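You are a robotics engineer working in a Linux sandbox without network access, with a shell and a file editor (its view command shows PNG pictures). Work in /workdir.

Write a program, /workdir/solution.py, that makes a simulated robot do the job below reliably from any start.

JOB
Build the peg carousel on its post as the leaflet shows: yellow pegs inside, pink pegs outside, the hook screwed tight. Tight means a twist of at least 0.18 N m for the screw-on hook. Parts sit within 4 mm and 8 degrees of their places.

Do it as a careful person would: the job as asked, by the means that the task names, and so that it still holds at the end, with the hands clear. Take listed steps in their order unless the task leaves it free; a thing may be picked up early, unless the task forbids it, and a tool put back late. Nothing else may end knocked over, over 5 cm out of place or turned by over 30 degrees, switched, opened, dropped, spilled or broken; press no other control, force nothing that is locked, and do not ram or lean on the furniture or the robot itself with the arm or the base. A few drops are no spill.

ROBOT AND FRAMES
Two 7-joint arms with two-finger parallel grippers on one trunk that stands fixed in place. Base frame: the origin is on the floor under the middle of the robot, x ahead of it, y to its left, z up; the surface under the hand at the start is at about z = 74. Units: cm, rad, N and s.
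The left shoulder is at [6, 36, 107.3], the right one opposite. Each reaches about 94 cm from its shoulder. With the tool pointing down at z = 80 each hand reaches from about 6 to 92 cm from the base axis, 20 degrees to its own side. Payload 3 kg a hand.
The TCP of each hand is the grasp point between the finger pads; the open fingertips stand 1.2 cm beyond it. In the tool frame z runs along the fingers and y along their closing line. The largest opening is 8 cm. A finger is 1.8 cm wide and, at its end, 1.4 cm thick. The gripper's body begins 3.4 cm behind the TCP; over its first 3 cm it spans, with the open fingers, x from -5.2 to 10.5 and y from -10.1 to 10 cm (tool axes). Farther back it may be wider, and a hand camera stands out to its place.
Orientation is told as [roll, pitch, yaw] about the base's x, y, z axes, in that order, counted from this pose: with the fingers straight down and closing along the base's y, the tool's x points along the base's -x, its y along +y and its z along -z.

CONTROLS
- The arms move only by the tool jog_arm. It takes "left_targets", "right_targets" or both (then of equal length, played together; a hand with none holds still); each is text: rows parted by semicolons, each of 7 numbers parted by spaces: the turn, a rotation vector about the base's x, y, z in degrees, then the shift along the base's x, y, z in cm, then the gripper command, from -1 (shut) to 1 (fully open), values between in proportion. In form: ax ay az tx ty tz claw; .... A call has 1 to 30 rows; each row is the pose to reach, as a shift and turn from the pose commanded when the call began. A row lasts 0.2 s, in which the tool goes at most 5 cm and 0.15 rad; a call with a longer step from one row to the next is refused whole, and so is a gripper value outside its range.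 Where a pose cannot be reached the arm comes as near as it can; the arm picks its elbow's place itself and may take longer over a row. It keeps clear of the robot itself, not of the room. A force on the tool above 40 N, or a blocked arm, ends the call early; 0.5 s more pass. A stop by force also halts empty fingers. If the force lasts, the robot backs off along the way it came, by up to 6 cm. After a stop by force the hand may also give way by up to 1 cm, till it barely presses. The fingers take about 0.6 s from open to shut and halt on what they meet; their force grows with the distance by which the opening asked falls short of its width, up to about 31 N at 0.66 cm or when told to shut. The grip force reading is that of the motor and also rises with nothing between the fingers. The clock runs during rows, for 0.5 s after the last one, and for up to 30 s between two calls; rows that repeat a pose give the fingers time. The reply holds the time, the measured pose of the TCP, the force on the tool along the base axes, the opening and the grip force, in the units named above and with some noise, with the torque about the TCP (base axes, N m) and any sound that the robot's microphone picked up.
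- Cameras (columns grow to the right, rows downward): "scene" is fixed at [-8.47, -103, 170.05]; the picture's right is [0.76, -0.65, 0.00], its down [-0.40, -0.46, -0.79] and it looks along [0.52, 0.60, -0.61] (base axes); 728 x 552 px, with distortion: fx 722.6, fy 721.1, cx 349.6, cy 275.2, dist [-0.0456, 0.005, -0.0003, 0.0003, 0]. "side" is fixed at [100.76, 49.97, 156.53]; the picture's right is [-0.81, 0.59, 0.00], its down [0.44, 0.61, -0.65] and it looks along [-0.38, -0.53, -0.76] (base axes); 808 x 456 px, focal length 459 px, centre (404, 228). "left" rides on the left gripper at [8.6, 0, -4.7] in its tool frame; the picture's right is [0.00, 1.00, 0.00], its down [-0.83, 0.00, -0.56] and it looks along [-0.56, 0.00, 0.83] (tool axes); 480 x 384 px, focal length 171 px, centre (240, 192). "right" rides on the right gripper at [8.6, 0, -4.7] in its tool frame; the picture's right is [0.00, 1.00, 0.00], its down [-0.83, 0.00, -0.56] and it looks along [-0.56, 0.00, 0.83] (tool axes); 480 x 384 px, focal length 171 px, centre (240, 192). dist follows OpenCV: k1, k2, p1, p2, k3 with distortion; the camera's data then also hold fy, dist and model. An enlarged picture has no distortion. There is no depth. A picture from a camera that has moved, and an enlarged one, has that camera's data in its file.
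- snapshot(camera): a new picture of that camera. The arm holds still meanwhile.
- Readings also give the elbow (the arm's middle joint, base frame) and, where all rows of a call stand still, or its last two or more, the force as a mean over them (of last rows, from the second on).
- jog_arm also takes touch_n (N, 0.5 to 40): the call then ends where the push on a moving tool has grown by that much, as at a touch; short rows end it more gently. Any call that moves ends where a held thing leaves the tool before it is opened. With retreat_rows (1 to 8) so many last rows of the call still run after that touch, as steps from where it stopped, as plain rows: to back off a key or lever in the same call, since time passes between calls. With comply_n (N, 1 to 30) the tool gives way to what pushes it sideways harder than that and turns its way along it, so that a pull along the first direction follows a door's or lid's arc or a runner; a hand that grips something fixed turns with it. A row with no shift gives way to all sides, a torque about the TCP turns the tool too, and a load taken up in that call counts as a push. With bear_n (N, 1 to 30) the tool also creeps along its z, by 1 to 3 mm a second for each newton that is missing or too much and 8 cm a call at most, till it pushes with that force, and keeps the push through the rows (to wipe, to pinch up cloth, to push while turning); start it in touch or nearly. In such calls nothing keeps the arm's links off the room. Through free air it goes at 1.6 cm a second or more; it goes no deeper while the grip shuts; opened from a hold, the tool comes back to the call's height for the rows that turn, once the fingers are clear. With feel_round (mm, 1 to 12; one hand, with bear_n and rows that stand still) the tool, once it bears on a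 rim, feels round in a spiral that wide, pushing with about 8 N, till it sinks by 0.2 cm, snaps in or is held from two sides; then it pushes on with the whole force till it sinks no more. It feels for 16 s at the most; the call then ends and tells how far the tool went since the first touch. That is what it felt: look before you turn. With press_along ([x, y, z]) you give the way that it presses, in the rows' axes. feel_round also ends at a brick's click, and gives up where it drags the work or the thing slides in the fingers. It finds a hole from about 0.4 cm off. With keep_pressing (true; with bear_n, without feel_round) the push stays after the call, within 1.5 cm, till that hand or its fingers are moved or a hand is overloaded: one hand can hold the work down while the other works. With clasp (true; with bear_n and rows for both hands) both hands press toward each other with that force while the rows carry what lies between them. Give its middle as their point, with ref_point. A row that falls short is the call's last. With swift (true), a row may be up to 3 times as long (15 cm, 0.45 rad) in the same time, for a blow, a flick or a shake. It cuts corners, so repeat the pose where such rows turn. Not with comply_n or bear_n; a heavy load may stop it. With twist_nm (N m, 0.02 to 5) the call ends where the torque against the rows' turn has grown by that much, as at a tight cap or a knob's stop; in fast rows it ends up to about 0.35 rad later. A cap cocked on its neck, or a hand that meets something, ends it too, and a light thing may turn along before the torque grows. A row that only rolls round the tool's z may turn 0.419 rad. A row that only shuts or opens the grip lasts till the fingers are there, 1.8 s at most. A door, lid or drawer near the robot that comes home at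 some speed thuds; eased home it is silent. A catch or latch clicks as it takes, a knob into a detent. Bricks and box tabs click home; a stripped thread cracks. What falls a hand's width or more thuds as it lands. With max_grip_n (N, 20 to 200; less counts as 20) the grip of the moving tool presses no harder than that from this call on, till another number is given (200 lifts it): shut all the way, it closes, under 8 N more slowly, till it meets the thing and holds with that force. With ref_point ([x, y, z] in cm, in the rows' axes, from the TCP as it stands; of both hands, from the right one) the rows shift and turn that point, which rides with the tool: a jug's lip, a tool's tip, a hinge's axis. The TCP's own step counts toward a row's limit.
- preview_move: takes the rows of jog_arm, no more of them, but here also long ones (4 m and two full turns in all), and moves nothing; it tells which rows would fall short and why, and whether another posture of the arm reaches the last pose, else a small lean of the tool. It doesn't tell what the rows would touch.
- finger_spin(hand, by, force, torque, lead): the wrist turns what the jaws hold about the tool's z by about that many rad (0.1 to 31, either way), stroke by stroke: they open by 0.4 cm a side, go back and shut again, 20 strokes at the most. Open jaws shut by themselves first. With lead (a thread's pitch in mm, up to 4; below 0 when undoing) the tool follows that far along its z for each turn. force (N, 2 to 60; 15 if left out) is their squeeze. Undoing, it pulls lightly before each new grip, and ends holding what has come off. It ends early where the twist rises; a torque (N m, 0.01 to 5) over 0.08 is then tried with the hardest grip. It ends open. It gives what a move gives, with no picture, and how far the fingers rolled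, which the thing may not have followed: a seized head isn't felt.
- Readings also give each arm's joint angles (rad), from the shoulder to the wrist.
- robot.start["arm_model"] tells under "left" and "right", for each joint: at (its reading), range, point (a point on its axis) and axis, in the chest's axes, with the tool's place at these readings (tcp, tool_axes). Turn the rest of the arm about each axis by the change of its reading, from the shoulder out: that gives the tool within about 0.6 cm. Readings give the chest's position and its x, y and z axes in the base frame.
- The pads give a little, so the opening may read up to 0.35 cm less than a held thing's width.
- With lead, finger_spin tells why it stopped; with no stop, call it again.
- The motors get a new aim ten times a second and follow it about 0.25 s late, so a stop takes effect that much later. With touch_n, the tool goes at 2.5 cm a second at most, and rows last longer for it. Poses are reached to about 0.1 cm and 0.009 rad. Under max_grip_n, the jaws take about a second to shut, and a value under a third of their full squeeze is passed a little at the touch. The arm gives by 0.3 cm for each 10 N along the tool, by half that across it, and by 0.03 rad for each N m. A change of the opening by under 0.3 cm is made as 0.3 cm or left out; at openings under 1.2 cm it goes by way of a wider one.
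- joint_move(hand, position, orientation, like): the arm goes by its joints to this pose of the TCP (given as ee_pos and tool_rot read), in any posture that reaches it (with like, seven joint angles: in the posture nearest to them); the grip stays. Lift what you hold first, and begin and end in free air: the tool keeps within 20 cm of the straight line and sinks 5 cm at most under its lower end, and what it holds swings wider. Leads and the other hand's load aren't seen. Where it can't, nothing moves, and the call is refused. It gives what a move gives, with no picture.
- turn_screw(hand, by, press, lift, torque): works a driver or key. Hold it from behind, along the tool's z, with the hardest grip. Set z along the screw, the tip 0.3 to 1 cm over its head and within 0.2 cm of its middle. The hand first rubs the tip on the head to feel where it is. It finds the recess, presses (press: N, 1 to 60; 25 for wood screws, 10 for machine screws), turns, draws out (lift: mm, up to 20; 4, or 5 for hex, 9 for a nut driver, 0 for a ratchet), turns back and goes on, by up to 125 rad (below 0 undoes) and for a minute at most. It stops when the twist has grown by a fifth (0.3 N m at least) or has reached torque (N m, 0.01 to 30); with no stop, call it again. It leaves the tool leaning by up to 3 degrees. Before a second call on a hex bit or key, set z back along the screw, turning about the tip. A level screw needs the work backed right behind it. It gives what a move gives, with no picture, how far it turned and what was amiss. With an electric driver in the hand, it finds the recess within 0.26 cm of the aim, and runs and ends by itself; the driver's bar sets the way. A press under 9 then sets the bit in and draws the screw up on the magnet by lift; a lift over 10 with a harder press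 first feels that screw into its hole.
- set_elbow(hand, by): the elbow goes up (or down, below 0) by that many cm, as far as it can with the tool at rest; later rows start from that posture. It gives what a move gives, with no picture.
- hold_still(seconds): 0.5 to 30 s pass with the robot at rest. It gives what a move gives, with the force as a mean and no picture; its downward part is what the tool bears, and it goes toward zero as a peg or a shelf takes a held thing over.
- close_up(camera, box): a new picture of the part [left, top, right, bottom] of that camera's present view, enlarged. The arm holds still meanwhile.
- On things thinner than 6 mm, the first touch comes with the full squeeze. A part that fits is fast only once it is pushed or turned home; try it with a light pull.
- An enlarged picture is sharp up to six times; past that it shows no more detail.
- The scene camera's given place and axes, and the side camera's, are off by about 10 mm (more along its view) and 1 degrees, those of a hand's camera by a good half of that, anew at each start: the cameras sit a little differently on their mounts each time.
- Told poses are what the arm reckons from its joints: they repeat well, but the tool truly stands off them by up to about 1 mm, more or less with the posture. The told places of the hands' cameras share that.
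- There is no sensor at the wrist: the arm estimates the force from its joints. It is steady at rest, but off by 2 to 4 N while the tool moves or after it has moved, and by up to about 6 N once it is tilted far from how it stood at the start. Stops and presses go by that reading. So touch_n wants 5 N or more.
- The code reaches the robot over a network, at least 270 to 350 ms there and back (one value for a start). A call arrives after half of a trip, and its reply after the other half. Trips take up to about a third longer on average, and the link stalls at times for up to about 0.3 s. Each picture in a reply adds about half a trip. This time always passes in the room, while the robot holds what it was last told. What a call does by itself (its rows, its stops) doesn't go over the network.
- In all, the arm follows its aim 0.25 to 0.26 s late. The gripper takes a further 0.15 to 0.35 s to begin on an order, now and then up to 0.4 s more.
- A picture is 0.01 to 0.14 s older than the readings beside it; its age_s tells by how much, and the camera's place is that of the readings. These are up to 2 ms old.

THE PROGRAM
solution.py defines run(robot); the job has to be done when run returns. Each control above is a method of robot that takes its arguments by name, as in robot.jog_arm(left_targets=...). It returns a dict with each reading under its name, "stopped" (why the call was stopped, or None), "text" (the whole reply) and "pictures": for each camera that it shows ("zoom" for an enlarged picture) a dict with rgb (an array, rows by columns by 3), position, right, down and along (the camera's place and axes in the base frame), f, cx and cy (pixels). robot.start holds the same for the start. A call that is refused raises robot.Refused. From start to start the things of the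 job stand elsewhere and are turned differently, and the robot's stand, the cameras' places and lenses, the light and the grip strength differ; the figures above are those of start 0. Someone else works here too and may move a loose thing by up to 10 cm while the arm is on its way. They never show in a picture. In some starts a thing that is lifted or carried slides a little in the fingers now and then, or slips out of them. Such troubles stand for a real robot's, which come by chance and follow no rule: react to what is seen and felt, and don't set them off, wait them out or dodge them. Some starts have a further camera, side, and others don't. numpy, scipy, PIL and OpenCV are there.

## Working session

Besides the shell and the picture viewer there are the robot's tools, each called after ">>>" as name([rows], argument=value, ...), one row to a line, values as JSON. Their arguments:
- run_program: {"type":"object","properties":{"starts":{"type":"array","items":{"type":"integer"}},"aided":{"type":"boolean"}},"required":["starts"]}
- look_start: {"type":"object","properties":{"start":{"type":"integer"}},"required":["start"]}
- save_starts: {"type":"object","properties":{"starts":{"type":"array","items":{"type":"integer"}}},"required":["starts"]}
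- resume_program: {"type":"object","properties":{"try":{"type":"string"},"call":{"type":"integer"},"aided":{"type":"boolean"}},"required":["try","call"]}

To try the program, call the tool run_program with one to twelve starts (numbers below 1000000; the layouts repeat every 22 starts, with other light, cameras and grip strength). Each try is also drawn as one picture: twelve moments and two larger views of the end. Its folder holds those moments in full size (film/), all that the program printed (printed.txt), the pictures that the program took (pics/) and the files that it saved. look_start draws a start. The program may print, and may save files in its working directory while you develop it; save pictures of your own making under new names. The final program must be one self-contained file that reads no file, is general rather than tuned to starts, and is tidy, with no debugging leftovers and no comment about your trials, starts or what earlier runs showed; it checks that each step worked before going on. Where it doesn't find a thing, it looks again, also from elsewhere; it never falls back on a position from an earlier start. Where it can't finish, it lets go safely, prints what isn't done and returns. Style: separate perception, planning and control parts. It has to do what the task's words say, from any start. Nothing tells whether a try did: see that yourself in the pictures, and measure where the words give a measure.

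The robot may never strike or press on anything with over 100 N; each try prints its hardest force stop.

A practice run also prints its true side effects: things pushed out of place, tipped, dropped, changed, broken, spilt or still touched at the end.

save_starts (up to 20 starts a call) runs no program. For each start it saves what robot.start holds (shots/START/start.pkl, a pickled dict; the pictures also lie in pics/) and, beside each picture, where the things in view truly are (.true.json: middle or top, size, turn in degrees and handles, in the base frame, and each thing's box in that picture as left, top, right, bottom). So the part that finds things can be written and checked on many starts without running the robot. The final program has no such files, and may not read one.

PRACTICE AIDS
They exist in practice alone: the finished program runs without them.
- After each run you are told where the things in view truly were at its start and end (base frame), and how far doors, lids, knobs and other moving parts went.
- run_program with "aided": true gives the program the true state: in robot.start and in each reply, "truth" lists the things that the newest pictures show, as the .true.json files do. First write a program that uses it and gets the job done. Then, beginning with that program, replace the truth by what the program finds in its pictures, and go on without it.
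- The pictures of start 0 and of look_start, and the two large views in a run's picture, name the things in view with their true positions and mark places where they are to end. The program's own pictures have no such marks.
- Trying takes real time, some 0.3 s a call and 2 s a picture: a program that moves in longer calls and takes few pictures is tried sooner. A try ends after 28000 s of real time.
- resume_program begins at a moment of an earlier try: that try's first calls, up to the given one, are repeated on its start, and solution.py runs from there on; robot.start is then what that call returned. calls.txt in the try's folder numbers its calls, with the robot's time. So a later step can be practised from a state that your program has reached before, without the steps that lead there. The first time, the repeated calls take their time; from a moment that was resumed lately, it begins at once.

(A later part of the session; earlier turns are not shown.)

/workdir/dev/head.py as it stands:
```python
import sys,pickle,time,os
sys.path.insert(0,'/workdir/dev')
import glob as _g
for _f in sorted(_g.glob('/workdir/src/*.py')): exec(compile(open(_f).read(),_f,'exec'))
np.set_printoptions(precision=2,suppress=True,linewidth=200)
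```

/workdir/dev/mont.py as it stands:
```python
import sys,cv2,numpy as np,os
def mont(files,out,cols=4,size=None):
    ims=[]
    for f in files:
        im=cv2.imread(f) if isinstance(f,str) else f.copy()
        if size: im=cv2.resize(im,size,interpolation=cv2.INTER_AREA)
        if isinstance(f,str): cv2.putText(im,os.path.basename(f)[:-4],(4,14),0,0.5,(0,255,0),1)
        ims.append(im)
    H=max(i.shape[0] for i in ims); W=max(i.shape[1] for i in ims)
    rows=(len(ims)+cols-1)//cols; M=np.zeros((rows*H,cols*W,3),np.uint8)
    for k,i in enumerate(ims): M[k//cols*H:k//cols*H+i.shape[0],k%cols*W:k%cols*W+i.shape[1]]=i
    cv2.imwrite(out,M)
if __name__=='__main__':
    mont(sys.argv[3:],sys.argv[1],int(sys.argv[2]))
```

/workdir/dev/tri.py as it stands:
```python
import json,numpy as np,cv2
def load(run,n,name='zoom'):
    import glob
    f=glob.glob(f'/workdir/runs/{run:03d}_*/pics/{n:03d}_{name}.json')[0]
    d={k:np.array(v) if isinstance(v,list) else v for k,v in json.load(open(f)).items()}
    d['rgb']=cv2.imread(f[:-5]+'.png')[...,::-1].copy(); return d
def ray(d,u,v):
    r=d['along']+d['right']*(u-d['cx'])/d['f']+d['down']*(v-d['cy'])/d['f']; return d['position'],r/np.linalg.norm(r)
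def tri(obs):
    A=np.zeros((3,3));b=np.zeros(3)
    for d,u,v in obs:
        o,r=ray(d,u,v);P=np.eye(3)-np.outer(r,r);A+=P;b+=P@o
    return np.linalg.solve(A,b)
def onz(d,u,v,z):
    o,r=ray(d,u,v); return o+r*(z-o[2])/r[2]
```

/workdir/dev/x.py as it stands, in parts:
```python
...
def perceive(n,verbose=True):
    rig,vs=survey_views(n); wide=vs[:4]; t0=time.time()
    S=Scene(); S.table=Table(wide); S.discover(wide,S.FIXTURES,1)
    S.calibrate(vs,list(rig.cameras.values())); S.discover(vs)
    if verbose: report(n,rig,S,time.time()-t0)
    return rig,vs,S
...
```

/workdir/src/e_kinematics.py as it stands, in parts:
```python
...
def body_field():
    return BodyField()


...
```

```bash
cd /workdir; cat src/i_skills.py src/j_job.py
```

```text
class Worker:
    """The robot's skills. Each checks its own outcome, and raises Trouble with the hand in free air if that is bad."""

    def __init__(self, robot):
        self.rig, self.scene = Rig(robot), Scene()
        self.hold, self.last_seen = None, None

    def planner(self):
        return Planner(self.rig, self.scene)

    # Moving

    def travel(self, hand, target, opening=None):
        """Through free air to a pose; an empty hand's jaws go to the opening on the way."""
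        rig = self.rig
        route = self.planner().route(hand, target, max(opening or 0, rig.opening(hand)), self.hold)
        if route is None:
            raise Trouble(f"the {hand} hand has no free way")
        path, postures = route
        if opening:
            rig.claws[hand] = rig.claw_for(opening)
        if rig.can_glide(hand, path):
            arrived = rig.glide(hand, *path)
        else:
            arrived = all(rig.swing(hand, path[k], postures[k]) for k in milestones(postures))
        self.feel_hold()
        if not arrived:
            raise Trouble(f"the {hand} hand didn't get to its goal ({rig.stopped or 'out of reach'})")
        if opening and abs(rig.opening(hand) - opening) > 0.3:
            rig.set_opening(hand, opening)

    def park(self, hand):
        if gap(self.rig.tool(hand), PARKED[hand])[0] > 2:
            self.travel(hand, PARKED[hand])

    def go_to_work(self, hand, target, opening=None):
        self.park(OTHER[hand])
        self.travel(hand, target, opening)

    # Looking

    def survey(self):
        """Finds the table and the fixtures from high up, and then the parts and the cameras' true places from nearer."""
        rig, scene = self.rig, self.scene
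        views = [rig.as_view(hand, rig.robot.start["pictures"][hand]) for hand in HANDS]
        for stations in STATIONS:
            for hand in sorted(HANDS, key=lambda hand: -abs(rig.tool(OTHER[hand])[1, 3] - stations[hand][1, 3])):
                self.travel(hand, stations[hand])
            views += [rig.view(hand) for hand in HANDS]
            for view in views[-2:]:
                view.camera.grey = table_grey(view)
            scene.table = Table(views)
            scene.discover(views, scene.FIXTURES, 1)
            if not scene.missing(scene.FIXTURES):
                break
        else:
            raise Trouble("the post, the rack and the leaflet can't all be found")
        post = scene.the("post")
        places, weights = scene.whereabouts(post.middle, 36)
        unseen = weights
        for hand in HANDS:
            earlier, unseen = [], np.maximum(unseen, 0.3 * weights)
            for _ in range(3):
                views.append(self.look_out([hand], places, unseen, earlier)[1])
                unseen = unseen * (1 - 0.75 * made_out(views[-1], places, scene.things))
        views.append(self.close_look(post, POST_SHOULDER + SPIGOT_LENGTH))
        scene.calibrate(views, list(rig.cameras.values()))
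        scene.discover(views)
        for view in views:
            view.forget_workings()

    def look_out(self, hands, places, weights, earlier, zoom=()):
        """Takes one of the hands to where it sees much of the weighted places, and gives it with its picture."""
        lookout = self.planner().lookout(hands, places, weights, earlier)
        if lookout is None:
            raise Trouble("there is no place to look from")
        hand, tool = lookout
        self.go_to_work(hand, tool, MAX_OPENING)
        earlier.append(tool)
        return hand, self.rig.view(hand, *zoom)

    def close_look(self, thing, height, radius=7.5, earlier=None):
        """An enlarged picture of a thing from above."""
        ring = thing.at[:3, 3] + Z * height + polygon(8) @ np.eye(2, 3) * 0.6 * radius
        return self.look_out(HANDS, ring, np.ones(8), [] if earlier is None else earlier, (thing.middle, radius))[1]

    def search(self):
        """Looks for what is missing, first where it was last seen and then ever farther round."""
        scene, views, earlier = self.scene, [], []
        middle = scene.the("post").middle if self.last_seen is None else self.last_seen
        unseen = 1.0
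        for spread in (12, 14, 18, 24, 30, 40, 50, 60, 70, 80):
            if not scene.missing():
                break
            places, weights = scene.whereabouts(middle, spread)
            views.append(self.look_out(HANDS, places, weights * unseen, earlier[-1:])[1])
            earlier.append(views[-1].blockers[0].at)
            scene.review(views[-1])
            scene.discover(views[-4:])
            unseen = unseen * (1 - 0.8 * made_out(views[-1], places, scene.things))

    def look_at(self, hand, part):
        """Sees exactly where a loose part lies, from the hand above it."""
        view = self.rig.view(hand, part.middle, part.shape.radius + 3.5)
        if not self.scene.refit(part, [view], 1.0, 0.25, PROPPED):
            self.forget(part)
            self.scene.review(self.rig.view(hand))
            raise Trouble(f"the {part.kind} isn't where it was")
        self.scene.review(view)

    def forget(self, part):
        self.last_seen = part.middle
        self.scene.things.remove(part)

    # Holding

    def carried(self):
        """The held part, at the pose that the tool gives it."""
        hold = self.hold
        hold.part.at = self.rig.tool(hold.hand) @ inverse(hold.grip)
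        return hold.part

    def feel_hold(self):
        """Gives the held part up for lost if the jaws have shut on nothing."""
        hold = self.hold
        if hold and self.rig.stopped:
            self.rig.call("hold_still", seconds=1)
        if hold and self.rig.opening(hold.hand) < 0.4:
            self.forget(self.carried())
            self.hold = None
            self.rig.set_opening(hold.hand, min(hold.site.width + LET_GO, MAX_OPENING))
            raise Trouble(f"the {hold.part.kind} isn't in the {hold.hand} hand")

    def see_hold(self, views=None):
        """Sees how the part sits in the fingers, and tells whether that is much as it was thought to."""
        self.feel_hold()
        hold, part, tool = self.hold, self.carried(), self.rig.tool(self.hold.hand)
        before = part.at
        if not self.scene.see_in_hand(part, tool, views or [self.rig.view(hold.hand, part.middle, part.shape.radius + 2)]):
            hold.unsure = True
            raise Trouble(f"the {part.kind} can't be made out in the {hold.hand} hand")
        hold.grip = inverse(part.at) @ tool
        far, angle = gap(spun(part.at, before) if hold.site.closing is None else part.at, before)
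        return far < 0.5 and angle < 0.15

    def let_go(self, way):
        """Opens the hand a little and draws it back."""
        hold, rig = self.hold, self.rig
        self.carried().state, self.hold = "loose", None
        rig.set_opening(hold.hand, min(rig.opening(hold.hand) + LET_GO, MAX_OPENING))
        rig.glide(hold.hand, shifted(rig.tool(hold.hand), way))

    def pick(self, pick):
        rig, hand, part = self.rig, pick.hold.hand, pick.hold.part
        self.go_to_work(hand, pick.hover, pick.opening)
        for _ in range(3):
            self.look_at(hand, part)
            planned, pick = pick, self.planner().repick(pick)
            if pick is None:
                part.mishaps.append(planned.tool)
                raise Trouble(f"the {part.kind} can't be gripped as planned")
            if gap(pick.hover, rig.tool(hand))[0] < 0.8 and abs(pick.opening - planned.opening) < 0.1:
                break
            self.travel(hand, pick.hover, pick.opening)
        rig.glide(hand, pick.hover, shifted(pick.tool, unit(pick.way) * 3.5))
        if not rig.glide(hand, pick.tool, touch_n=9) and gap(rig.tool(hand), pick.tool)[0] > 0.25:
            part.mishaps.append(pick.tool)
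            rig.glide(hand, pick.hover)
            self.scene.review(rig.view(hand))
            raise Trouble(f"the fingers met something on the way to the {part.kind}")
        if abs(rig.shut(hand) - pick.hold.site.width + 0.1) > 0.6:
            part.mishaps.append(pick.tool)
            rig.set_opening(hand, pick.opening)
            rig.glide(hand, pick.hover)
            self.scene.review(rig.view(hand))
            raise Trouble(f"the fingers missed the {part.kind}")
        self.hold, part.state, part.mishaps = pick.hold, "held", []
        rig.glide(hand, pick.hover)
        self.see_hold()

    def put_down(self, lay):
        rig, hand, part = self.rig, self.hold.hand, self.hold.part
        self.go_to_work(hand, lay.hover)
        if not self.hold.unsure and not self.see_hold():
            return
        rig.glide(hand, shifted(lay.tool, Z * 3.5))
        self.feel_hold()
        rig.glide(hand, lay.tool, touch_n=7)
        self.feel_hold()
        self.let_go(lay.way)
        self.look_at(hand, part)

    def hand_over(self, other, at):
        rig, hold, part = self.rig, self.hold, self.hold.part
        back, opening = pose(-Z * STAND_OFF), min(other.site.width + LET_GO, MAX_OPENING)
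        self.go_to_work(hold.hand, at @ hold.grip)
        self.travel(other.hand, at @ other.grip @ back, opening)
        if not self.see_hold([rig.view(hand, self.carried().middle, part.shape.radius + 2) for hand in HANDS]):
            return
        target = (spun(part.at, at) if other.site.closing is None else part.at) @ other.grip
        rig.glide(other.hand, target @ back, target @ pose(-Z * 2.5))
        there = rig.glide(other.hand, target, touch_n=8)
        if not there or abs(rig.shut(other.hand) - other.site.width + 0.1) > 0.4:
            rig.set_opening(other.hand, opening)
            rig.glide(other.hand, target @ back)
            self.feel_hold()
            raise Trouble(f"the {other.hand} hand didn't get hold of the {part.kind}")
        self.let_go(-STAND_OFF * rig.tool(hold.hand)[:3, 2])
        self.hold, part.state = Hold(other.hand, part, other.site, inverse(part.at) @ rig.tool(other.hand)), "held"
        self.see_hold()

    # Mounting

    def aim(self, seat):
        """Hovers the part over its place by pictures that show both. Gives the tool's last pose, unless the part has slid."""
        rig, hold, part = self.rig, self.hold, self.hold.part
        lift, tool = Z * (FITTINGS[part.kind].entry + HOVER), seat.tool
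        for _ in range(4):
            goal = seat.carrier.at @ seat.place
            view = rig.view(hold.hand, (self.carried().middle + goal[:3, 3] - Z * 2) / 2, part.shape.radius + 4.5)
            if not self.see_hold([view]):
                return None
            if sighting(seat.carrier, view, [part, *self.scene.present()])[0] > 0.3:
                self.scene.refit(seat.carrier, [view], 0.4, 0.07, CARRYING, [part])
            goal = seat.carrier.at @ seat.place
            tool = (spun(goal, part.at) if part.shape.rolls else goal) @ hold.grip
            far, angle = gap(shifted(tool, lift), rig.tool(hold.hand))
            rig.glide(hold.hand, shifted(tool, lift))
            if far < 0.3 and angle < 0.04:
                break
        return tool

    def mount(self, seat):
        rig, hand, part = self.rig, self.hold.hand, self.hold.part
        fitting = FITTINGS[part.kind]
        hover = shifted(seat.tool, Z * (fitting.entry + HOVER))
        self.go_to_work(hand, shifted(hover, Z * 0.7))
        tool = self.aim(seat)
        if tool is None:
            return
        rig.glide(hand, shifted(tool, -Z * 0.2), touch_n=fitting.push)
        self.feel_hold()
        if rig.tool(hand)[2, 3] - tool[2, 3] > 0.35:
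            rig.call("jog_arm", **rig.targets(hand, rig.rows(hand, [rig.tool(hand)] * 2)),
                     bear_n=fitting.push, feel_round=4, press_along=[0, 0, -1])
            self.feel_hold()
        if rig.tool(hand)[2, 3] - tool[2, 3] > 0.35:
            rig.glide(hand, shifted(rig.tool(hand), Z * (hover[2, 3] - rig.tool(hand)[2, 3])))
            raise Trouble(f"the {part.kind} doesn't go on")
        if part.shape is HOOK:
            self.stroke(hand, STROKE, bear_n=4)
        self.let_go(Z * 5)
        self.check_mounted(hand, part, seat.carrier.at @ seat.place)

    def check_mounted(self, hand, part, goal):
        view = self.rig.view(hand, part.middle, part.shape.radius + 2)
        if not self.scene.refit(part, [view], 0.4, 0.1, SETTLING):
            self.forget(part)
            raise Trouble(f"the {part.kind} isn't seen in its place")
        if np.linalg.norm(part.at[:3, 3] - goal[:3, 3]) > 0.5 or angle_between(part.at[:3, 2], goal[:3, 2]) > 0.14:
            raise Trouble(f"the {part.kind} doesn't sit home")
        part.state = "mounted"

    # Screwing

    def round_post(self, hand, angle, swing, lead=0.0):
        """Poses that turn the tool clockwise about the hub's axis, and sink it by `lead` for each whole turn."""
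        axis, tool = self.scene.the("hub").at[:3, 3], self.rig.tool(hand)
        angles = np.linspace(0, angle, 2 + int(abs(angle) / swing))[1:]
        return [shifted(twisted(tool, np.r_[0, 0, 0, -Z * a], axis), -Z * lead * a / (2 * np.pi)) for a in angles]

    def stroke(self, hand, angle, swing=0.13, **options):
        rows = self.rig.rows(hand, self.round_post(hand, angle, swing, HOOK_PITCH))
        self.rig.jog(hand, rows, **options)

    def grip_hook(self):
        """Puts the open fingers round the top of the mounted hook, with a whole stroke ahead. Gives the hand."""
        rig, hook = self.rig, self.scene.the("hook")
        options = self.planner().screwing_grips(hook)
        if not options:
            raise Trouble("no hand can turn the hook")
        hand, tool = options[0]
        self.go_to_work(hand, shifted(tool, Z * 5), SCREW_OPENING)
        if not self.scene.refit(hook, [rig.view(hand, hook.middle, 6)], 0.3, 0.3, SETTLING):
            raise Trouble("the hook can't be made out")
        tool = min((tool for _, tool in self.planner().screwing_grips(hook, [hand])), key=lambda at: gap(at, tool)[1], default=tool)
        rig.glide(hand, shifted(tool, Z * 5))
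        if not rig.glide(hand, tool, touch_n=8):
            rig.glide(hand, shifted(tool, Z * 5))
            raise Trouble("the fingers met the hook")
        return hand

    def screw_hook(self):
        """Turns the hook half a turn at a time till the twist rises, and then bit by bit till it is well tight."""
        rig, hook = self.rig, self.scene.the("hook")
        hand = self.grip_hook()
        start, tight = rig.tool(hand), False
        for _ in range(12):
            slack = rig.twist(hand)
            if not 0.4 < rig.shut(hand) < 1.3:
                break
            before, turned = rig.tool(hand), 0.0
            while turned < STROKE - 0.05 and not tight:
                self.stroke(hand, STROKE - turned, twist_nm=0.14)
                tight = bool(rig.stopped) and self.tighten(hand, slack)
                turned = (yaw_of(start) - yaw_of(rig.tool(hand)) + 1) % (2 * np.pi) - 1
            hook.at = rig.tool(hand) @ inverse(before) @ hook.at
            rig.set_opening(hand, SCREW_OPENING)
            if tight:
                break
            rig.glide(hand, *self.round_post(hand, -turned / 2, 0.13), shifted(start, Z * (rig.tool(hand)[2, 3] - start[2, 3])))
        rig.set_opening(hand, SCREW_OPENING)
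        rig.glide(hand, shifted(rig.tool(hand), Z * 6))
        self.scene.refit(hook, [rig.view(hand, hook.middle, 6)], 0.3, 0.3, SETTLING)
        if not tight or hook.at[2, 3] - self.scene.the("hub").at[2, 3] > HUB_SHOULDER + 0.3:
            raise Trouble("the hook isn't screwed down")

    def tighten(self, hand, slack):
        """Turns on in small steps as long as the twist is up. Tells whether it reached the twist wanted."""
        for _ in range(14):
            twist = self.rig.twist(hand) - slack
            if twist > TIGHT or twist < 0.08:
                break
            self.stroke(hand, 0.05)
        return twist > TIGHT


# ======================================================================================================================
# The job
# ======================================================================================================================

class Job:
    """Does the leaflet's steps in their order, deciding each move from what is known just then."""
    STEPS = ("hub", "arm", "hook", "yellow peg", "pink peg")
    MOST_TROUBLES, MOST_MOVES = 12, 60

    def __init__(self, robot):
        self.worker = Worker(robot)
        self.scene = self.worker.scene
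        self.surveyed = self.tight = self.checked = self.aside = False
        self.given_up_on = []

    def left(self, kind):
        return kinds()[kind].count - len(self.scene.of(kind, "mounted"))

    def undone(self):
        """What remains to be done, in words."""
        words = [f"{self.left(kind)} x {kind} to mount" for kind in self.STEPS if self.left(kind)]
        return words + ["the hook to screw tight"] * (not self.tight) + ["the last check"] * (not self.checked)

    def do(self):
        """Goes on as long as there is progress to show for the moves made and the troubles met."""
        moves = troubles = 0
        while self.undone() and troubles < self.MOST_TROUBLES and moves < self.MOST_MOVES:
            before = self.undone()
            try:
                self.next_move()
            except Trouble as trouble:
                print(f"Trying again: {trouble}.")
                troubles += 1
            moves, troubles = (moves + 1, troubles) if self.undone() == before else (0, 0)

    def next_move(self):
        worker, scene = self.worker, self.scene
        kind = next((kind for kind in self.STEPS if self.left(kind)), None)
        if not self.surveyed:
            worker.survey()
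            self.surveyed = True
        elif worker.hold:
            self.go_on(worker.hold)
        elif scene.missing() not in ([], self.given_up_on):
            worker.search()
            self.given_up_on = scene.missing()
        elif not self.left("hook") and not self.tight:
            worker.screw_hook()
            self.tight = True
        elif kind:
            worker.pick(self.choose(kind))
        else:
            self.checked = True

    def choose(self, kind):
        """The next pick: of a part that the carousel would cover, or of one to mount, or of one that is in the way."""
        plan, parts = self.worker.planner(), self.scene.of(kind, "loose")
        if not parts:
            self.given_up_on = []
            raise Trouble(f"no {kind} is in sight")
        trapped = plan.would_be_trapped() if kind in ("hub", "arm") else []
        parts.sort(key=lambda part: np.linalg.norm(part.middle - self.scene.the("post").middle))
        self.aside = True
        pick = trapped and (plan.best_pick(trapped, lambda hold: 0) or plan.blocker(trapped))
        if not pick:
            pick = plan.best_pick(parts, plan.cost_to_mount)
            self.aside = not pick
        pick = pick or plan.best_pick(parts, lambda hold: 0) or plan.blocker(parts)
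        if not pick:
            raise Trouble(f"no {kind} can be gripped")
        return pick

    def go_on(self, hold):
        """Mounts the held part, or hands it to the hand that can, or lays it where it is better placed."""
        worker, plan = self.worker, self.worker.planner()
        if not self.aside and not hold.unsure:
            seats = plan.seats(hold)
            if seats:
                return worker.mount(seats[0])
            handover = plan.handover(hold)
            if handover:
                return worker.hand_over(*handover)
        lay = plan.spot(hold)
        if lay is None:
            raise Trouble(f"there is no room to put the {hold.part.kind} down")
        return worker.put_down(lay)

    def wind_up(self):
        """Puts down what is held and takes both hands away."""
        self.aside = True
        for _ in range(4):
            try:
                if self.worker.hold:
                    self.go_on(self.worker.hold)
                for hand in sorted(HANDS, key=lambda hand: -gap(self.worker.rig.tool(hand), PARKED[hand])[0]):
                    self.worker.park(hand)
                return
            except Trouble as trouble:
                print(f"While winding up: {trouble}.")


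def run(robot):
    job = Job(robot)
    job.do()
    job.wind_up()
    print(f"Not done: {', '.join(job.undone())}." if job.undone() else "The carousel is built.")
```

```bash
cd /workdir; cat dev/x.py dev/trace.py dev/plansim.py dev/refresh.py dev/ends.py; tail -5 runs/027_start10/log.txt; cat runs/027_start10/printed.txt | tail; head -20 runs/027_start20/log.txt | cut -c1-220
```

```text
exec(open('/workdir/dev/head.py').read())
def start0(robot):
    if not robot.start.get('pictures') or 'left' not in robot.start['pictures']: robot.start['pictures']=pickle.load(open('/workdir/shots/0/start.pkl','rb'))['pictures']
    rig=Rig(robot)
    for h in HANDS:
        if rig.reading[h+'_finger_force']>10: rig.claws[h]=-1
    rig.cameras['left']=Camera(pose((-0.466,0.091,-0.272),rot(np.radians([0.081,-0.16,0.334]))),np.array([56.,56,53]))
    rig.cameras['right']=Camera(pose((0.43,-0.48,-0.87),rot(np.radians([0.28,0.53,0.29]))),np.array([58.,56,52]))
    return rig
def down(p,yaw=0,pitch=0): return pose(p,rot(Z*yaw)@rot(Y*pitch)@FINGERS_DOWN)
def go(rig,h,T):
    q,c=rig.chains[h].best_postures(T,rig.joints(h)); ok=False
    try: ok=rig.swing(h,T,q[0])
    except Trouble:
        q0=rig.joints(h); print('refused dq',q[0]-q0); m=(q0+q[0])/2; rig.swing(h,rig.chains[h].forward(m)[2][0],m); ok=rig.swing(h,T,q[0])
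    if not ok: print('swing failed',h,c,rig.reading['text'][:300])
def st(rig,h,tag=''):
    r=rig.reading; print(tag,h,rig.tool(h)[:3,3],'F',rig.force(h),'T',np.array(r[h+'_ft_torque']),'op',r[h+'_opening'],r[h+'_finger_force'],r['stopped'])
from tri import load
from mont import mont
def draw(view,things,others=(),reach=0.15):
    im=view.rgb[...,::-1].copy()
    for t in things:
        e=measure_edges(t,view,reach,[o for o in (*things,*others) if o is not t])
        if e is None: continue
        for p,w,o in zip(view.project(e.points)[0],e.weight,e.offset):
            cv2.circle(im,(int((p[0]-.5)*16),int((p[1]-.5)*16)),16,(0,255,0) if w>.2 and abs(o)<.05 else (0,0,255),-1,cv2.LINE_AA,4)
    return im
CL=lambda:Camera(pose((-0.466,0.091,-0.272),rot(np.radians([0.081,-0.16,0.334]))),np.array([56.,56,53]))
CR=lambda:Camera(pose((0.43,-0.48,-0.87),rot(np.radians([0.28,0.53,0.29]))),np.array([58.,56,52]))
def inhand(rig,h,K,g,tag=''):
    t=rig.tool(h); v=rig.view(h,apply(t@g,K.shape.middle),6.5); res=[]
    for a in np.arange(-.3,.31,.06):
      for dz in(-.4,0,.4):
        k=Thing(K.kind,K.shape,t@pose((0,0,dz))@turn(Y*a)@g,None); fit([k],[v],looseness(.5,.5,.1,.1),reaches=(.25,.15,.1)); res.append((edge_agreement(k,[v]),k))
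    e,k=max(res,key=lambda r:r[0]); d=inverse(t)@k.at; print(tag,'%.2f'%e,d[:3,3],d[:3,2],apply(d,(0,0,7.1)),rig.opening(h)); return d
def outline(view,things,scale=1.5,others=(),label=False):
    im=cv2.resize(view.rgb[...,::-1].copy(),None,fx=scale,fy=scale,interpolation=cv2.INTER_CUBIC)
    for t in things:
        i,p,_,_=edges_in_view(t,view,[o for o in (*things,*others) if o is not t])
        for u in view.project(p)[0]*scale: im[int(u[1]),int(u[0])]=(0,255,0)
    return im
class Fake:
    def __init__(s,n): s.start=pickle.load(open(f'/workdir/shots/{n}/start.pkl','rb'))
def survey_views(n):
    rig=Rig(Fake(n)); out=[]
    for a,h,p,b in pickle.load(open('/workdir/data/survey_%d.pkl'%n,'rb')):
        v=View(p,rig.cameras[h],[Thing('gripper',gripper_shape(8,False),b[0]),Thing('gripper',gripper_shape(8),b[1])]); v.tag=a; v.hand=h; out.append(v)
        if a=='station': rig.cameras[h].grey=table_grey(v)
    return rig,out
def truth(n):
    import json,glob
    th={}
    for f in glob.glob(f'/workdir/shots/{n}/pics/*.true.json'):
        for t in json.load(open(f))['things']: th[(t['name'],*t['centre'])]=t
    return list(th.values())
def perceive(n,verbose=True):
    rig,vs=survey_views(n); wide=vs[:4]; t0=time.time()
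    S=Scene(); S.table=Table(wide); S.discover(wide,S.FIXTURES,1)
    S.calibrate(vs,list(rig.cameras.values())); S.discover(vs)
    if verbose: report(n,rig,S,time.time()-t0)
    return rig,vs,S
def report(n,rig,S,dt=0):
    errs=[]
    for t in truth(n):
        c=[x for x in S.things if x.kind.split()[-1]==t['name'].split()[-1]]
        errs.append(min([np.linalg.norm(x.middle-t['centre']) for x in c],default=99))
    ag=[(edge_agreement(t,t.views,near(t,S.things,12)),t.kind) for t in S.things if t.kind!='leaflet']
    print(n,'miss',[(k.name,k.count-len(S.of(k.name))) for k in S.missing()],'err med %.2f max %.2f'%(np.median(errs),max(errs)),'worst agree %.2f %s'%min(ag),'post',*[(t.at[:2,3].round(1).tolist(),round(float(np.degrees(yaw_of(t.at))),1)) for t in S.of('post')],'%.0fs'%dt)
def cached(n):
    rig,vs=survey_views(n); cams,ths=pickle.load(open('/tmp/p%d.pkl'%n,'rb'))
    for h in HANDS: rig.cameras[h].correction=cams[h].correction
    S=Scene(); S.table=Table(vs[:4]); S.things=[Thing(k,kinds()[k].shape,at,kinds()[k].colour) for k,at in ths]
    return rig,vs,S
def refresh(n):
    rig,vs,S=perceive(n); f='/workdir/data/state_%d.pkl'%n; d=pickle.load(open(f,'rb'))
    d['things']=[(t.kind,t.at,t.state) for t in S.things]; d['cams']={h:(c.correction,c.grey) for h,c in rig.cameras.items()}; d['table']=(S.table.low,S.table.high)
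    pickle.dump(d,open(f,'wb')); return rig,vs,S
def cached(n):
    rig,vs=survey_views(n); d=pickle.load(open('/workdir/data/state_%d.pkl'%n,'rb'))
    for h in HANDS: rig.cameras[h].correction=d['cams'][h][0]
    S=Scene(); S.table=Table(vs[:4]); S.things=[Thing(k,kinds()[k].shape,at,kinds()[k].colour) for k,at,_ in d['things']]
    return rig,vs,S
def run_views(run,count=None,cams=None):
    import json
    cams=cams or {h:Camera() for h in HANDS}; out=[]; tools=dict(PARKED)
    for f in sorted(_g.glob('/workdir/runs/%s/pics/*.png'%run)):
        h=f[:-4].split('_')[-1]
        if h not in HANDS: continue
        j=json.load(open(f[:-4]+'.json')); p=dict(j,rgb=cv2.imread(f)[...,::-1].copy())
        v=View(p,cams[h]); v.hand=h; v.name=os.path.basename(f); tools[h]=v.told@inverse(CAMERA_MOUNT); v.tools=dict(tools); out.append(v)
        if len(out)==count: break
    for k,v in enumerate(out):
        t=out[min(k|1,len(out)-1)].tools
        v.blockers=[Thing('gripper',gripper_shape(8,False),v.tools[v.hand]),Thing('gripper',gripper_shape(8),t[OTHER[v.hand]])]
    for v in out[2:4]: v.camera.grey=table_grey(v)
    return out
def crop(v,c,rad,things=(),size=240):
    p,d=v.project(np.array(c,float)); r=rad*v.f/d; k=size/2/r; h=size/2
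    im=cv2.warpAffine(v.rgb[...,::-1].copy(),np.array([[k,0,h-(p[0]-.5)*k],[0,k,h-(p[1]-.5)*k]]),(size,size),flags=cv2.INTER_CUBIC)
    for t in things:
        if np.linalg.norm(t.middle-c)<rad*2+t.shape.radius:
            for u in (v.project(edges_in_view(t,v,near(t,things,12))[1])[0]-p)*k+h:
                if 0<=u[0]<size and 0<=u[1]<size: im[int(u[1]),int(u[0])]=(0,255,0)
    return im
def crops(vs,c,rad,things=(),count=3):
    c=np.array(c,float); ok=[v for v in vs if v.frames(c[None],10)[0] and not v.blocked(c[None])[0]]
    ims=[crop(v,c,rad,things) for v in sorted(ok,key=lambda v:np.linalg.norm(v.eye-c)/v.f**.5)[:count]]
    return ims+[np.zeros((240,240,3),np.uint8)]*(count-len(ims))
def planview(S,title='',k=4.0,marks=()):
    im=np.full((int(95*k),int(170*k),3),60,np.uint8); P=lambda p:np.stack([(80-np.asarray(p)[...,1])*k,(112-np.asarray(p)[...,0])*k],-1)
    cv2.rectangle(im,tuple(P(S.table.low).astype(int)),tuple(P(S.table.high).astype(int)),(110,110,110),1)
    col=dict(blue=(230,140,60),pink=(170,90,255),yellow=(0,220,240),white=(235,235,235),wood=(70,130,180))
    for t in sorted(S.things,key=lambda t:t.middle[2]):
        for s in t.shape.solids: cv2.fillConvexPoly(im,(cv2.convexHull(P(apply(t.at,s.rings.reshape(-1,3))).astype(np.float32))*4).astype(np.int32),col[t.colour],cv2.LINE_AA,2)
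    for m in marks: cv2.circle(im,tuple(P(m).astype(int)),int(6*k),(0,0,255),1)
    for x in range(20,111,20): cv2.putText(im,str(x),(0,int((112-x)*k)+4),0,.35,(255,255,255))
    for y in range(-80,81,20): cv2.putText(im,str(y),(int((80-y)*k)-8,im.shape[0]-3),0,.35,(255,255,255))
    cv2.putText(im,str(title),(30,14),0,.5,(0,255,0)); return im
# dev wrapper: logs the skills' calls, and dumps the state before each move
import functools,traceback,copy
LOG=[]; T0=time.time()
def log(*a):
    line=' '.join(str(x) for x in a); LOG.append(line); open('log.txt','a').write(line+'\n')
CALLS=[0]
class Counted:
    def __init__(s,r): s._r=r; s.start=r.start; s.Refused=r.Refused
    def __getattr__(s,n):
        f=getattr(s._r,n)
        def g(**k):
            CALLS[0]+=1; r=f(**k)
            if r.get('stopped'): log('      stop',n,r['stopped'][:150])
            if n=='preview_move' and 'short' in r['text']: log('      preview',r['text'][:260])
            for key in r:
                if 'sound' in key or 'hear' in key: log('      sound',r[key])
            return r
        return g
def brief(x):
    if isinstance(x,Pick): return '%s %s site%s %s tilt%.0f open%.1f cost%.2f'%(x.hold.hand,x.hold.part.kind,x.hold.site.point,x.tool[:3,3],np.degrees(angle_between(x.tool[:3,2],-Z)),x.opening,x.cost)
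    if isinstance(x,Seat): return 'on %s %s tilt%.0f cost%.2f'%(x.carrier.kind,x.tool[:3,3],np.degrees(angle_between(x.tool[:3,2],-Z)),x.cost)
    if isinstance(x,Hold): return 'to %s %s'%(x.hand,x.grip[:3,3])
    if isinstance(x,np.ndarray) and x.shape==(4,4): return str(x[:3,3])
    return str(x)[:40]
def traced(cls,name):
    f=getattr(cls,name)
    def g(self,*a,**k):
        log('#%d t%.0f r%.0f'%(CALLS[0],self.rig.reading['t'],time.time()-T0),name,*[brief(x) for x in a])
        try: return f(self,*a,**k)
        except Trouble as e: log('   !!',e); raise
    setattr(cls,name,g)
for _n in ('survey','search','pick','put_down','hand_over','mount','screw_hook'): traced(Worker,_n)
_locate=locate; DETAIL=[False]
def locate(thing,views,*a,**k):
    b=thing.at; r=_locate(thing,views,*a,**k)
    if sys._getframe(1).f_code.co_name in('refit','see_in_hand'): log('      #%d %s %s agree %.2f moved %s tilt %.1f turn %.1f'%(CALLS[0],sys._getframe(1).f_code.co_name,thing.kind,r,thing.at[:3,3]-b[:3,3],np.degrees(angle_between(thing.at[:3,2],b[:3,2])),np.degrees(gap(thing.at,b)[1])))
    return r
_tw=Rig.twist
def _twist(self,h):
    r=_tw(self,h); log('      twist %.2f yaw %.0f z %.2f open %.2f'%(r,np.degrees(self.reading[h+'_tool_rot'][2]),self.tool(h)[2,3],self.opening(h))); return r
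Rig.twist=_twist
def freeze(job):
    w=job.worker; S=w.scene
    return dict(call=CALLS[0],things=[(t.kind,t.at.copy(),t.state) for t in S.things],table=S.table and (S.table.low,S.table.high),cams={h:(c.correction,c.grey) for h,c in w.rig.cameras.items()},claws=dict(w.rig.claws),
      hold=w.hold and (w.hold.hand,S.things.index(w.hold.part),SITES[w.hold.part.shape].index(w.hold.site),w.hold.grip.copy(),w.hold.unsure),flags={k:getattr(job,k) for k in('surveyed','tight','checked','aside')},last=w.last_seen,
      reading={k:v for k,v in w.rig.reading.items() if k!='pictures'})
def thaw(job,d):
    w=job.worker; S=w.scene
    S.things=[Thing(k,kinds()[k].shape,at.copy(),kinds()[k].colour,state=st) for k,at,st in d['things']]
    S.table=Table.__new__(Table); S.table.low,S.table.high=d['table']
    for h,(c,g) in d['cams'].items(): w.rig.cameras[h].correction,w.rig.cameras[h].grey=c,g
    w.rig.claws=dict(d['claws']); w.last_seen=d['last']; job.__dict__.update(d['flags'])
    if d['hold']: h,i,s,g,u=d['hold']; p=S.things[i]; w.hold=Hold(h,p,SITES[p.shape][s],g,u)
STATES=[]
_nm=Job.next_move
class Halt(Exception): pass
STOP=[lambda job:False]
def _next(self):
    STATES.append(freeze(self)); pickle.dump(STATES,open('states.pkl','wb'))
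    if STOP[0](self): raise Halt
    return _nm(self)
Job.next_move=_next
def states(run): return pickle.load(open(_g.glob('/workdir/runs/%s*/states.pkl'%run)[0],'rb'))
def dev_run(robot,resume=None):
    if resume: robot.start['pictures']=Fake(0).start['pictures']
    job=Job(Counted(robot))
    if resume: d=[s for s in states(resume[0]) if s['call']==resume[1]][-1]; thaw(job,d); CALLS[0]=d['call']
    try: job.do(); job.wind_up()
    except Halt: pass
    except Exception: print(traceback.format_exc()[-900:])
    STATES.append(freeze(job)); pickle.dump(STATES,open('states.pkl','wb'))
    print('undone',job.undone()[:2],'real %.0f s'%(time.time()-T0))
    return job
import os; os.environ["OMP_NUM_THREADS"]=os.environ["OPENBLAS_NUM_THREADS"]="1"
# offline dry run of the planning: things teleport, no pictures
exec(open('/workdir/dev/x.py').read()); exec(open('/workdir/dev/trace.py').read())
os.chdir('/tmp')
VERB='-v' in sys.argv
def log(*a):
    LOG.append(' '.join(str(x) for x in a))
    if VERB: print(*a)
Job.next_move=_nm; sighting=lambda *a:(0,0)
class SimRig(Rig):
    def put(s,h,T,q=None):
        ch=s.chains[h]; q,ok=ch.solve(T,s.joints(h) if q is None else q)
        s.reading[h+'_ee_pos']=T[:3,3]; s.reading[h+'_tool_rot']=Rotation.from_matrix(T[:3,:3]@FINGERS_DOWN).as_euler('xyz'); s.reading[h+'_joint angles']=q[0]; return ok[0]
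    def can_glide(s,h,p): return True
    def glide(s,h,*ts,**k):
        ok=True
        for t in steps_through([s.tool(h),*ts],4,.2):
            ok=s.put(h,t); s.reading['t']+=.2
        s.reading['t']+=1
        if not ok: log('   glide out of reach',h,ts[-1][:3,3])
        if s.claws[h]>-1: s.reading[h+'_opening']=(s.claws[h]+1)*4
        return True
    def set_opening(s,h,o): s.claws[h]=s.claw_for(o); s.reading[h+'_opening']=o
    def shut(s,h): s.claws[h]=-1; s.reading[h+'_opening']=s.width-.1; return s.width-.1
    def view(s,*a): return None
    def jog(s,*a,**k): pass
    def call(s,*a,**k): pass
def limited(job):
    f=job.next_move
    def g():
        if job.scene.of('hub','mounted') and sum(' put_down ' in l for l in LOG[-12:])>=6: raise Trouble('loop')
        f()
    return g
def dry(n):
    LOG.clear(); job=Job(Fake(n)); d=pickle.load(open(f'/workdir/data/state_{n}.pkl','rb')); thaw(job,d); w=job.worker; w.rig.__class__=SimRig; w.rig.reading=dict(d['reading']); w.rig.reading['stopped']=None
    w.look_at=lambda *a:None; w.scene.see_in_hand=lambda *a:True; w.scene.refit=lambda *a:True; w.scene.review=lambda *a:None; w.search=lambda:None; w.stroke=lambda *a,**k:None
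    op,oh=w.pick,w.hand_over
    def pick(p): w.rig.width=p.hold.site.width; op(p)
    def ho(o,at): w.rig.width=o.site.width; oh(o,at)
    def screw(): h=w.grip_hook(); w.rig.glide(h,shifted(w.rig.tool(h),Z*6)); w.scene.the('hook').at[2,3]-=.8
    def cm(h,part,goal): part.state='mounted'; part.at=spun(goal,part.at) if part.shape.rolls else goal
    w.pick,w.hand_over,w.screw_hook,w.check_mounted=pick,ho,screw,cm
    job.MOST_TROUBLES=3; job.MOST_MOVES=45; job.next_move=limited(job); t0=time.time()
    import io,contextlib; o=io.StringIO()
    with contextlib.redirect_stdout(sys.stdout if VERB else o): job.do(); job.wind_up()
    c=lambda k:sum(' %s '%k in l for l in LOG)
    print(n,'undone',job.undone()[:3],'picks',c('pick'),'downs',c('put_down'),'overs',c('hand_over'),'unreach',c('glide'),'real %.0f'%(time.time()-t0),sorted(set(o.getvalue().replace('Trying again: ','').split('\n'))-{''}),flush=True)
    open('/tmp/plan_%d.txt'%n,'w').write('\n'.join(LOG)); pickle.dump(freeze(job),open('/tmp/end_%d.pkl'%n,'wb'))
    return job
def ended(n):
    job=Job(Fake(n)); d=pickle.load(open('/tmp/end_%d.pkl'%n,'rb')); thaw(job,d); job.worker.rig.reading=d['reading']; return job
if __name__=='__main__':
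    for n in [int(a) for a in sys.argv[1:] if a.isdigit()]: job=dry(n)
import os; os.environ['OMP_NUM_THREADS']=os.environ['OPENBLAS_NUM_THREADS']='1'
exec(open('/workdir/dev/x.py').read()); cv2.setNumThreads(1)
for n in sys.argv[1:]: refresh(int(n)); sys.stdout.flush()
import sys; ns=[int(a) for a in sys.argv[1:]]; sys.argv=['x']
exec(open('/workdir/dev/plansim.py').read().split("if __name__")[0])
ims=[]
for n in ns:
    job=ended(n); kind=next((k for k in job.STEPS if job.left(k)),None); ps=job.scene.of(kind,'loose') if kind else []
    print(n,kind,[(p.middle.round(1).tolist(),p.at[:3,2].round(2).tolist()) for p in ps]); ims.append(planview(job.scene,'%d %s'%(n,kind),marks=[p.middle for p in ps]))
mont(ims,'/workdir/pics/m.png',2)
#0 t0 r0 survey
#0 t0 r1 survey
      preview right hand would fall short: row 18, 19 (row 18: the arm would meet the other arm; short by 1.3 cm and 0.105 rad; no clear posture reaches the last pose from here; it does with the tool turned by [0.244, 0.
   !! joint_move was refused: it found no way there; nothing moved
#28 t52 r45 survey
      preview right hand would fall short: row 18, 19 (row 18: the arm would meet the other arm; short by 1.9 cm and 0.157 rad; no clear posture reaches the last pose from here; it does with the tool turned by [0.244, 0.
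   !! joint_move was refused: it found no way there; nothing moved
#56 t105 r92 survey
      preview right hand would fall short: row 18, 19 (row 18: the arm would meet the other arm; short by 1.9 cm and 0.157 rad; no clear posture reaches the last pose from here; it does with the tool turned by [0.0, 0.26
   !! joint_move was refused: it found no way there; nothing moved
#84 t160 r141 survey
      preview right hand would fall short: row 18, 19 (row 18: the arm would meet the other arm; short by 1.9 cm and 0.157 rad; no clear posture reaches the last pose from here; it does with the tool turned by [0.0, 0.26
   !! joint_move was refused: it found no way there; nothing moved
#112 t247 r355 survey
      preview right hand would fall short: row 18, 19 (row 18: the arm would meet the other arm; short by 2.6 cm and 0.192 rad; no clear posture reaches the last pose from here; it does with the tool turned by [0.175, 0.
   !! joint_move was refused: it found no way there; nothing moved
#140 t336 r428 survey
      preview right hand would fall short: row 18, 19 (row 18: the arm would meet the other arm; short by 1.9 cm and 0.157 rad; no clear posture reaches the last pose from here; it does with the tool turned by [0.0, 0.26
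   !! joint_move was refused: it found no way there; nothing moved
#168 t428 r511 survey
      preview right hand would fall short: row 18, 19 (row 18: the arm would meet the other arm; short by 2.6 cm and 0.192 rad; no clear posture reaches the last pose from here; it does with the tool turned by [0.175, 0.
```

```bash
cd /workdir; cat runs/027_start10/log.txt | tail -3; ls runs/027_start10; tail -3 runs/027_start10/calls.txt; dmesg 2>/dev/null | tail -3; cat /sys/fs/cgroup/memory.events /sys/fs/cgroup/memory.peak /sys/fs/cgroup/memory.max 2>/dev/null; /usr/bin/time -v python3 -c "
import os
os.environ['OMP_NUM_THREADS']='1'
exec(open('/workdir/dev/x.py').read())
perceive(12)
" 2>&1 | egrep "miss|Maximum res|Elapsed"; ls /tmp/end_*.pkl; python3 dev/ends.py 1 3 4 6 8 11
```

```text
#0 t0 r0 survey
calls.txt
film
film.png
log.txt
pics
printed.txt
solution.py
states.pkl
29 58.6 s preview_move
30 63.8 s jog_arm
31 64.2 s close_up
/tmp/end_1.pkl
/tmp/end_11.pkl
/tmp/end_3.pkl
/tmp/end_4.pkl
/tmp/end_6.pkl
/tmp/end_8.pkl
1 arm [([88.9, -5.5, 75.3], [-0.02, 0.0, 1.0])]
3 yellow peg [([75.3, 7.4, 74.8], [-0.22, 0.97, 0.12])]
4 hook [([60.7, -69.8, 76.4], [0.99, 0.0, -0.16])]
6 yellow peg [([66.9, 20.1, 74.8], [0.87, 0.49, 0.08])]
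8 arm [([85.8, -12.8, 75.3], [-0.03, -0.0, 1.0])]
11 hub [([47.6, 7.0, 77.7], [0.0, -0.0, 1.0])]
```

View /workdir/pics/m.png

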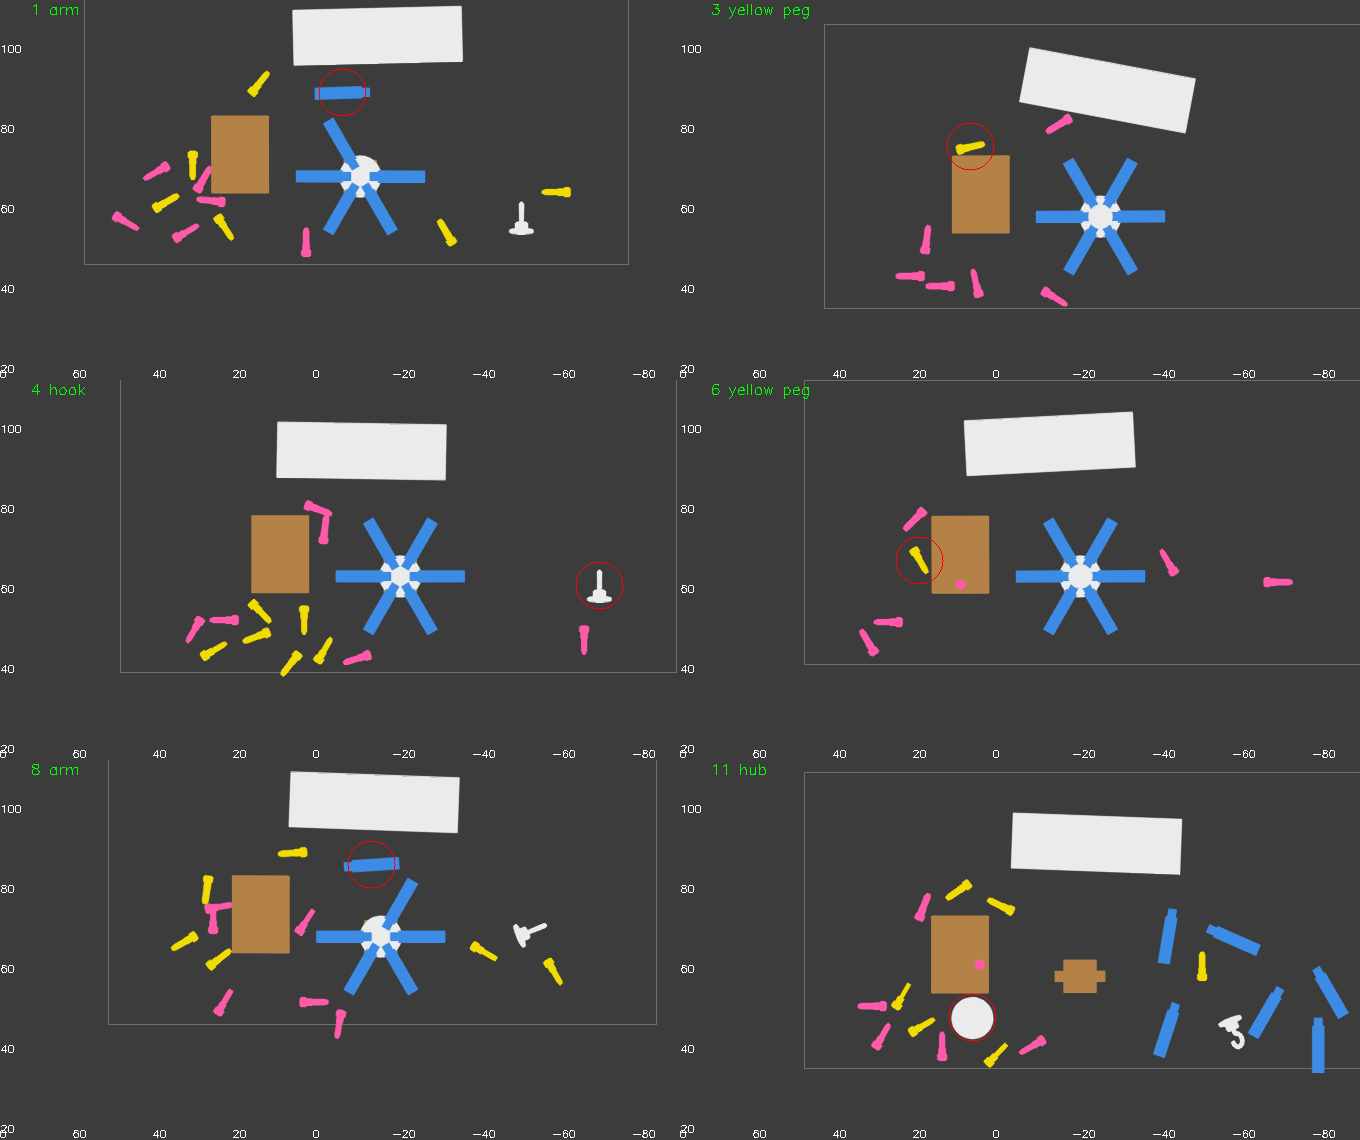

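```bash
cd /workdir; python3 -c "
import os,resource
os.environ['OMP_NUM_THREADS']='1'
exec(open('/workdir/dev/x.py').read())
print(resource.getrusage(0).ru_maxrss//1024)
body_field();print(resource.getrusage(0).ru_maxrss//1024)
perceive(12)
print(resource.getrusage(0).ru_maxrss//1024)
"; free -m
```

```text
95
131
12 miss [] err med 0.10 max 0.17 worst agree 0.84 arm post ([58.0, -25.0], 180.0) 45s
380
               total        used        free      shared  buff/cache   available
Mem:            3984         346        3465          13         392        3637
Swap:              0           0           0
```

```bash
cd /workdir; (python3 dev/plansim.py 5 9 12 13 14 15 > /tmp/psA.txt 2>&1 &) ; (python3 dev/plansim.py 16 17 18 19 21 > /tmp/psB.txt 2>&1 &); tail -8 /tmp/plan_11.txt | cut -c1-170; echo; tail -9 /tmp/plan_4.txt | cut -c1-170; python3 - <<'E'
exec(open('/workdir/dev/x.py').read())
import glob
fs=sorted(glob.glob('/workdir/runs/027_start20/film/*'))
print(len(fs),fs[:2]); 
mont([cv2.imread('/workdir/shots/20/pics/000_scene.png'),cv2.imread(fs[0])],'/workdir/pics/m.png',2)
E
sed -n 20,30p runs/027_start20/calls.txt
```

```text
#0 t190 r2379 pick right pink peg site(0, 0, -0.6) [69.75 -9.74 75.69] tilt0 open2.8 cost0.58
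#0 t198 r2379 put_down right pink peg site(0, 0, -0.6) [50.54 29.24 75.83] tilt2 open3.6 cost1.93
   glide out of reach right [50.54 29.24 75.83]
#0 t207 r2382 pick right arm site(5.5, 0, 0.6) [45.16 -6.62 75.35] tilt0 open4.5 cost0.32
#0 t215 r2383 put_down right arm site(5.5, 0, 0.6) [ 54.27 -82.21  75.48] tilt0 open4.1 cost0.05
#0 t226 r2386 pick right pink peg site(0, 0, -2.75) [70.75 -4.71 75.49] tilt0 open2.2 cost0.45
#0 t237 r2387 put_down right pink peg site(0, 0, -2.75) [40.92 -8.53 75.57] tilt2 open3.0 cost0.06
#0 t244 r2391 pick left pink peg site(0, 0, -0.6) [60.99  5.19 81.88] tilt1 open4.0 cost0.62

#0 t400 r2636 put_down right hook site(0, 0, 6.8500000000000005) [ 63.8  -69.77  75.9 ] tilt0 open2.2 cost0.03
#0 t405 r2637 pick right hook site(0, 0, 6.8500000000000005) [ 63.8  -69.77  75.9 ] tilt0 open2.6 cost0.23
#0 t411 r2645 put_down right hook site(0, 0, 6.8500000000000005) [ 63.8  -69.77  75.9 ] tilt0 open2.2 cost0.03
#0 t417 r2647 pick right hook site(0, 0, 6.8500000000000005) [ 63.8  -69.77  75.9 ] tilt0 open2.6 cost0.23
#0 t422 r2655 put_down right hook site(0, 0, 6.8500000000000005) [ 63.8  -69.77  75.9 ] tilt0 open2.2 cost0.03
#0 t428 r2656 pick right hook site(0, 0, 6.8500000000000005) [ 63.8  -69.77  75.9 ] tilt0 open2.6 cost0.23
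#0 t434 r2665 put_down right hook site(0, 0, 6.8500000000000005) [ 63.8  -69.77  75.9 ] tilt0 open2.2 cost0.03
#0 t439 r2666 pick right hook site(0, 0, 6.8500000000000005) [ 63.8  -69.77  75.9 ] tilt0 open2.6 cost0.23
#0 t445 r2675 put_down right hook site(0, 0, 6.8500000000000005) [ 63.8  -69.77  75.9 ] tilt0 open2.2 cost0.03
12 ['/workdir/runs/027_start20/film/00_0s.png', '/workdir/runs/027_start20/film/01_33s.png']
20 39.8 s jog_arm
21 40.2 s preview_move
22 45.6 s jog_arm
23 46.0 s snapshot
24 47.0 s preview_move
25 48.7 s joint_move
26 50.5 s joint_move
27 52.2 s joint_move
28 52.9 s preview_move
29 58.2 s jog_arm
30 58.6 s preview_move
```

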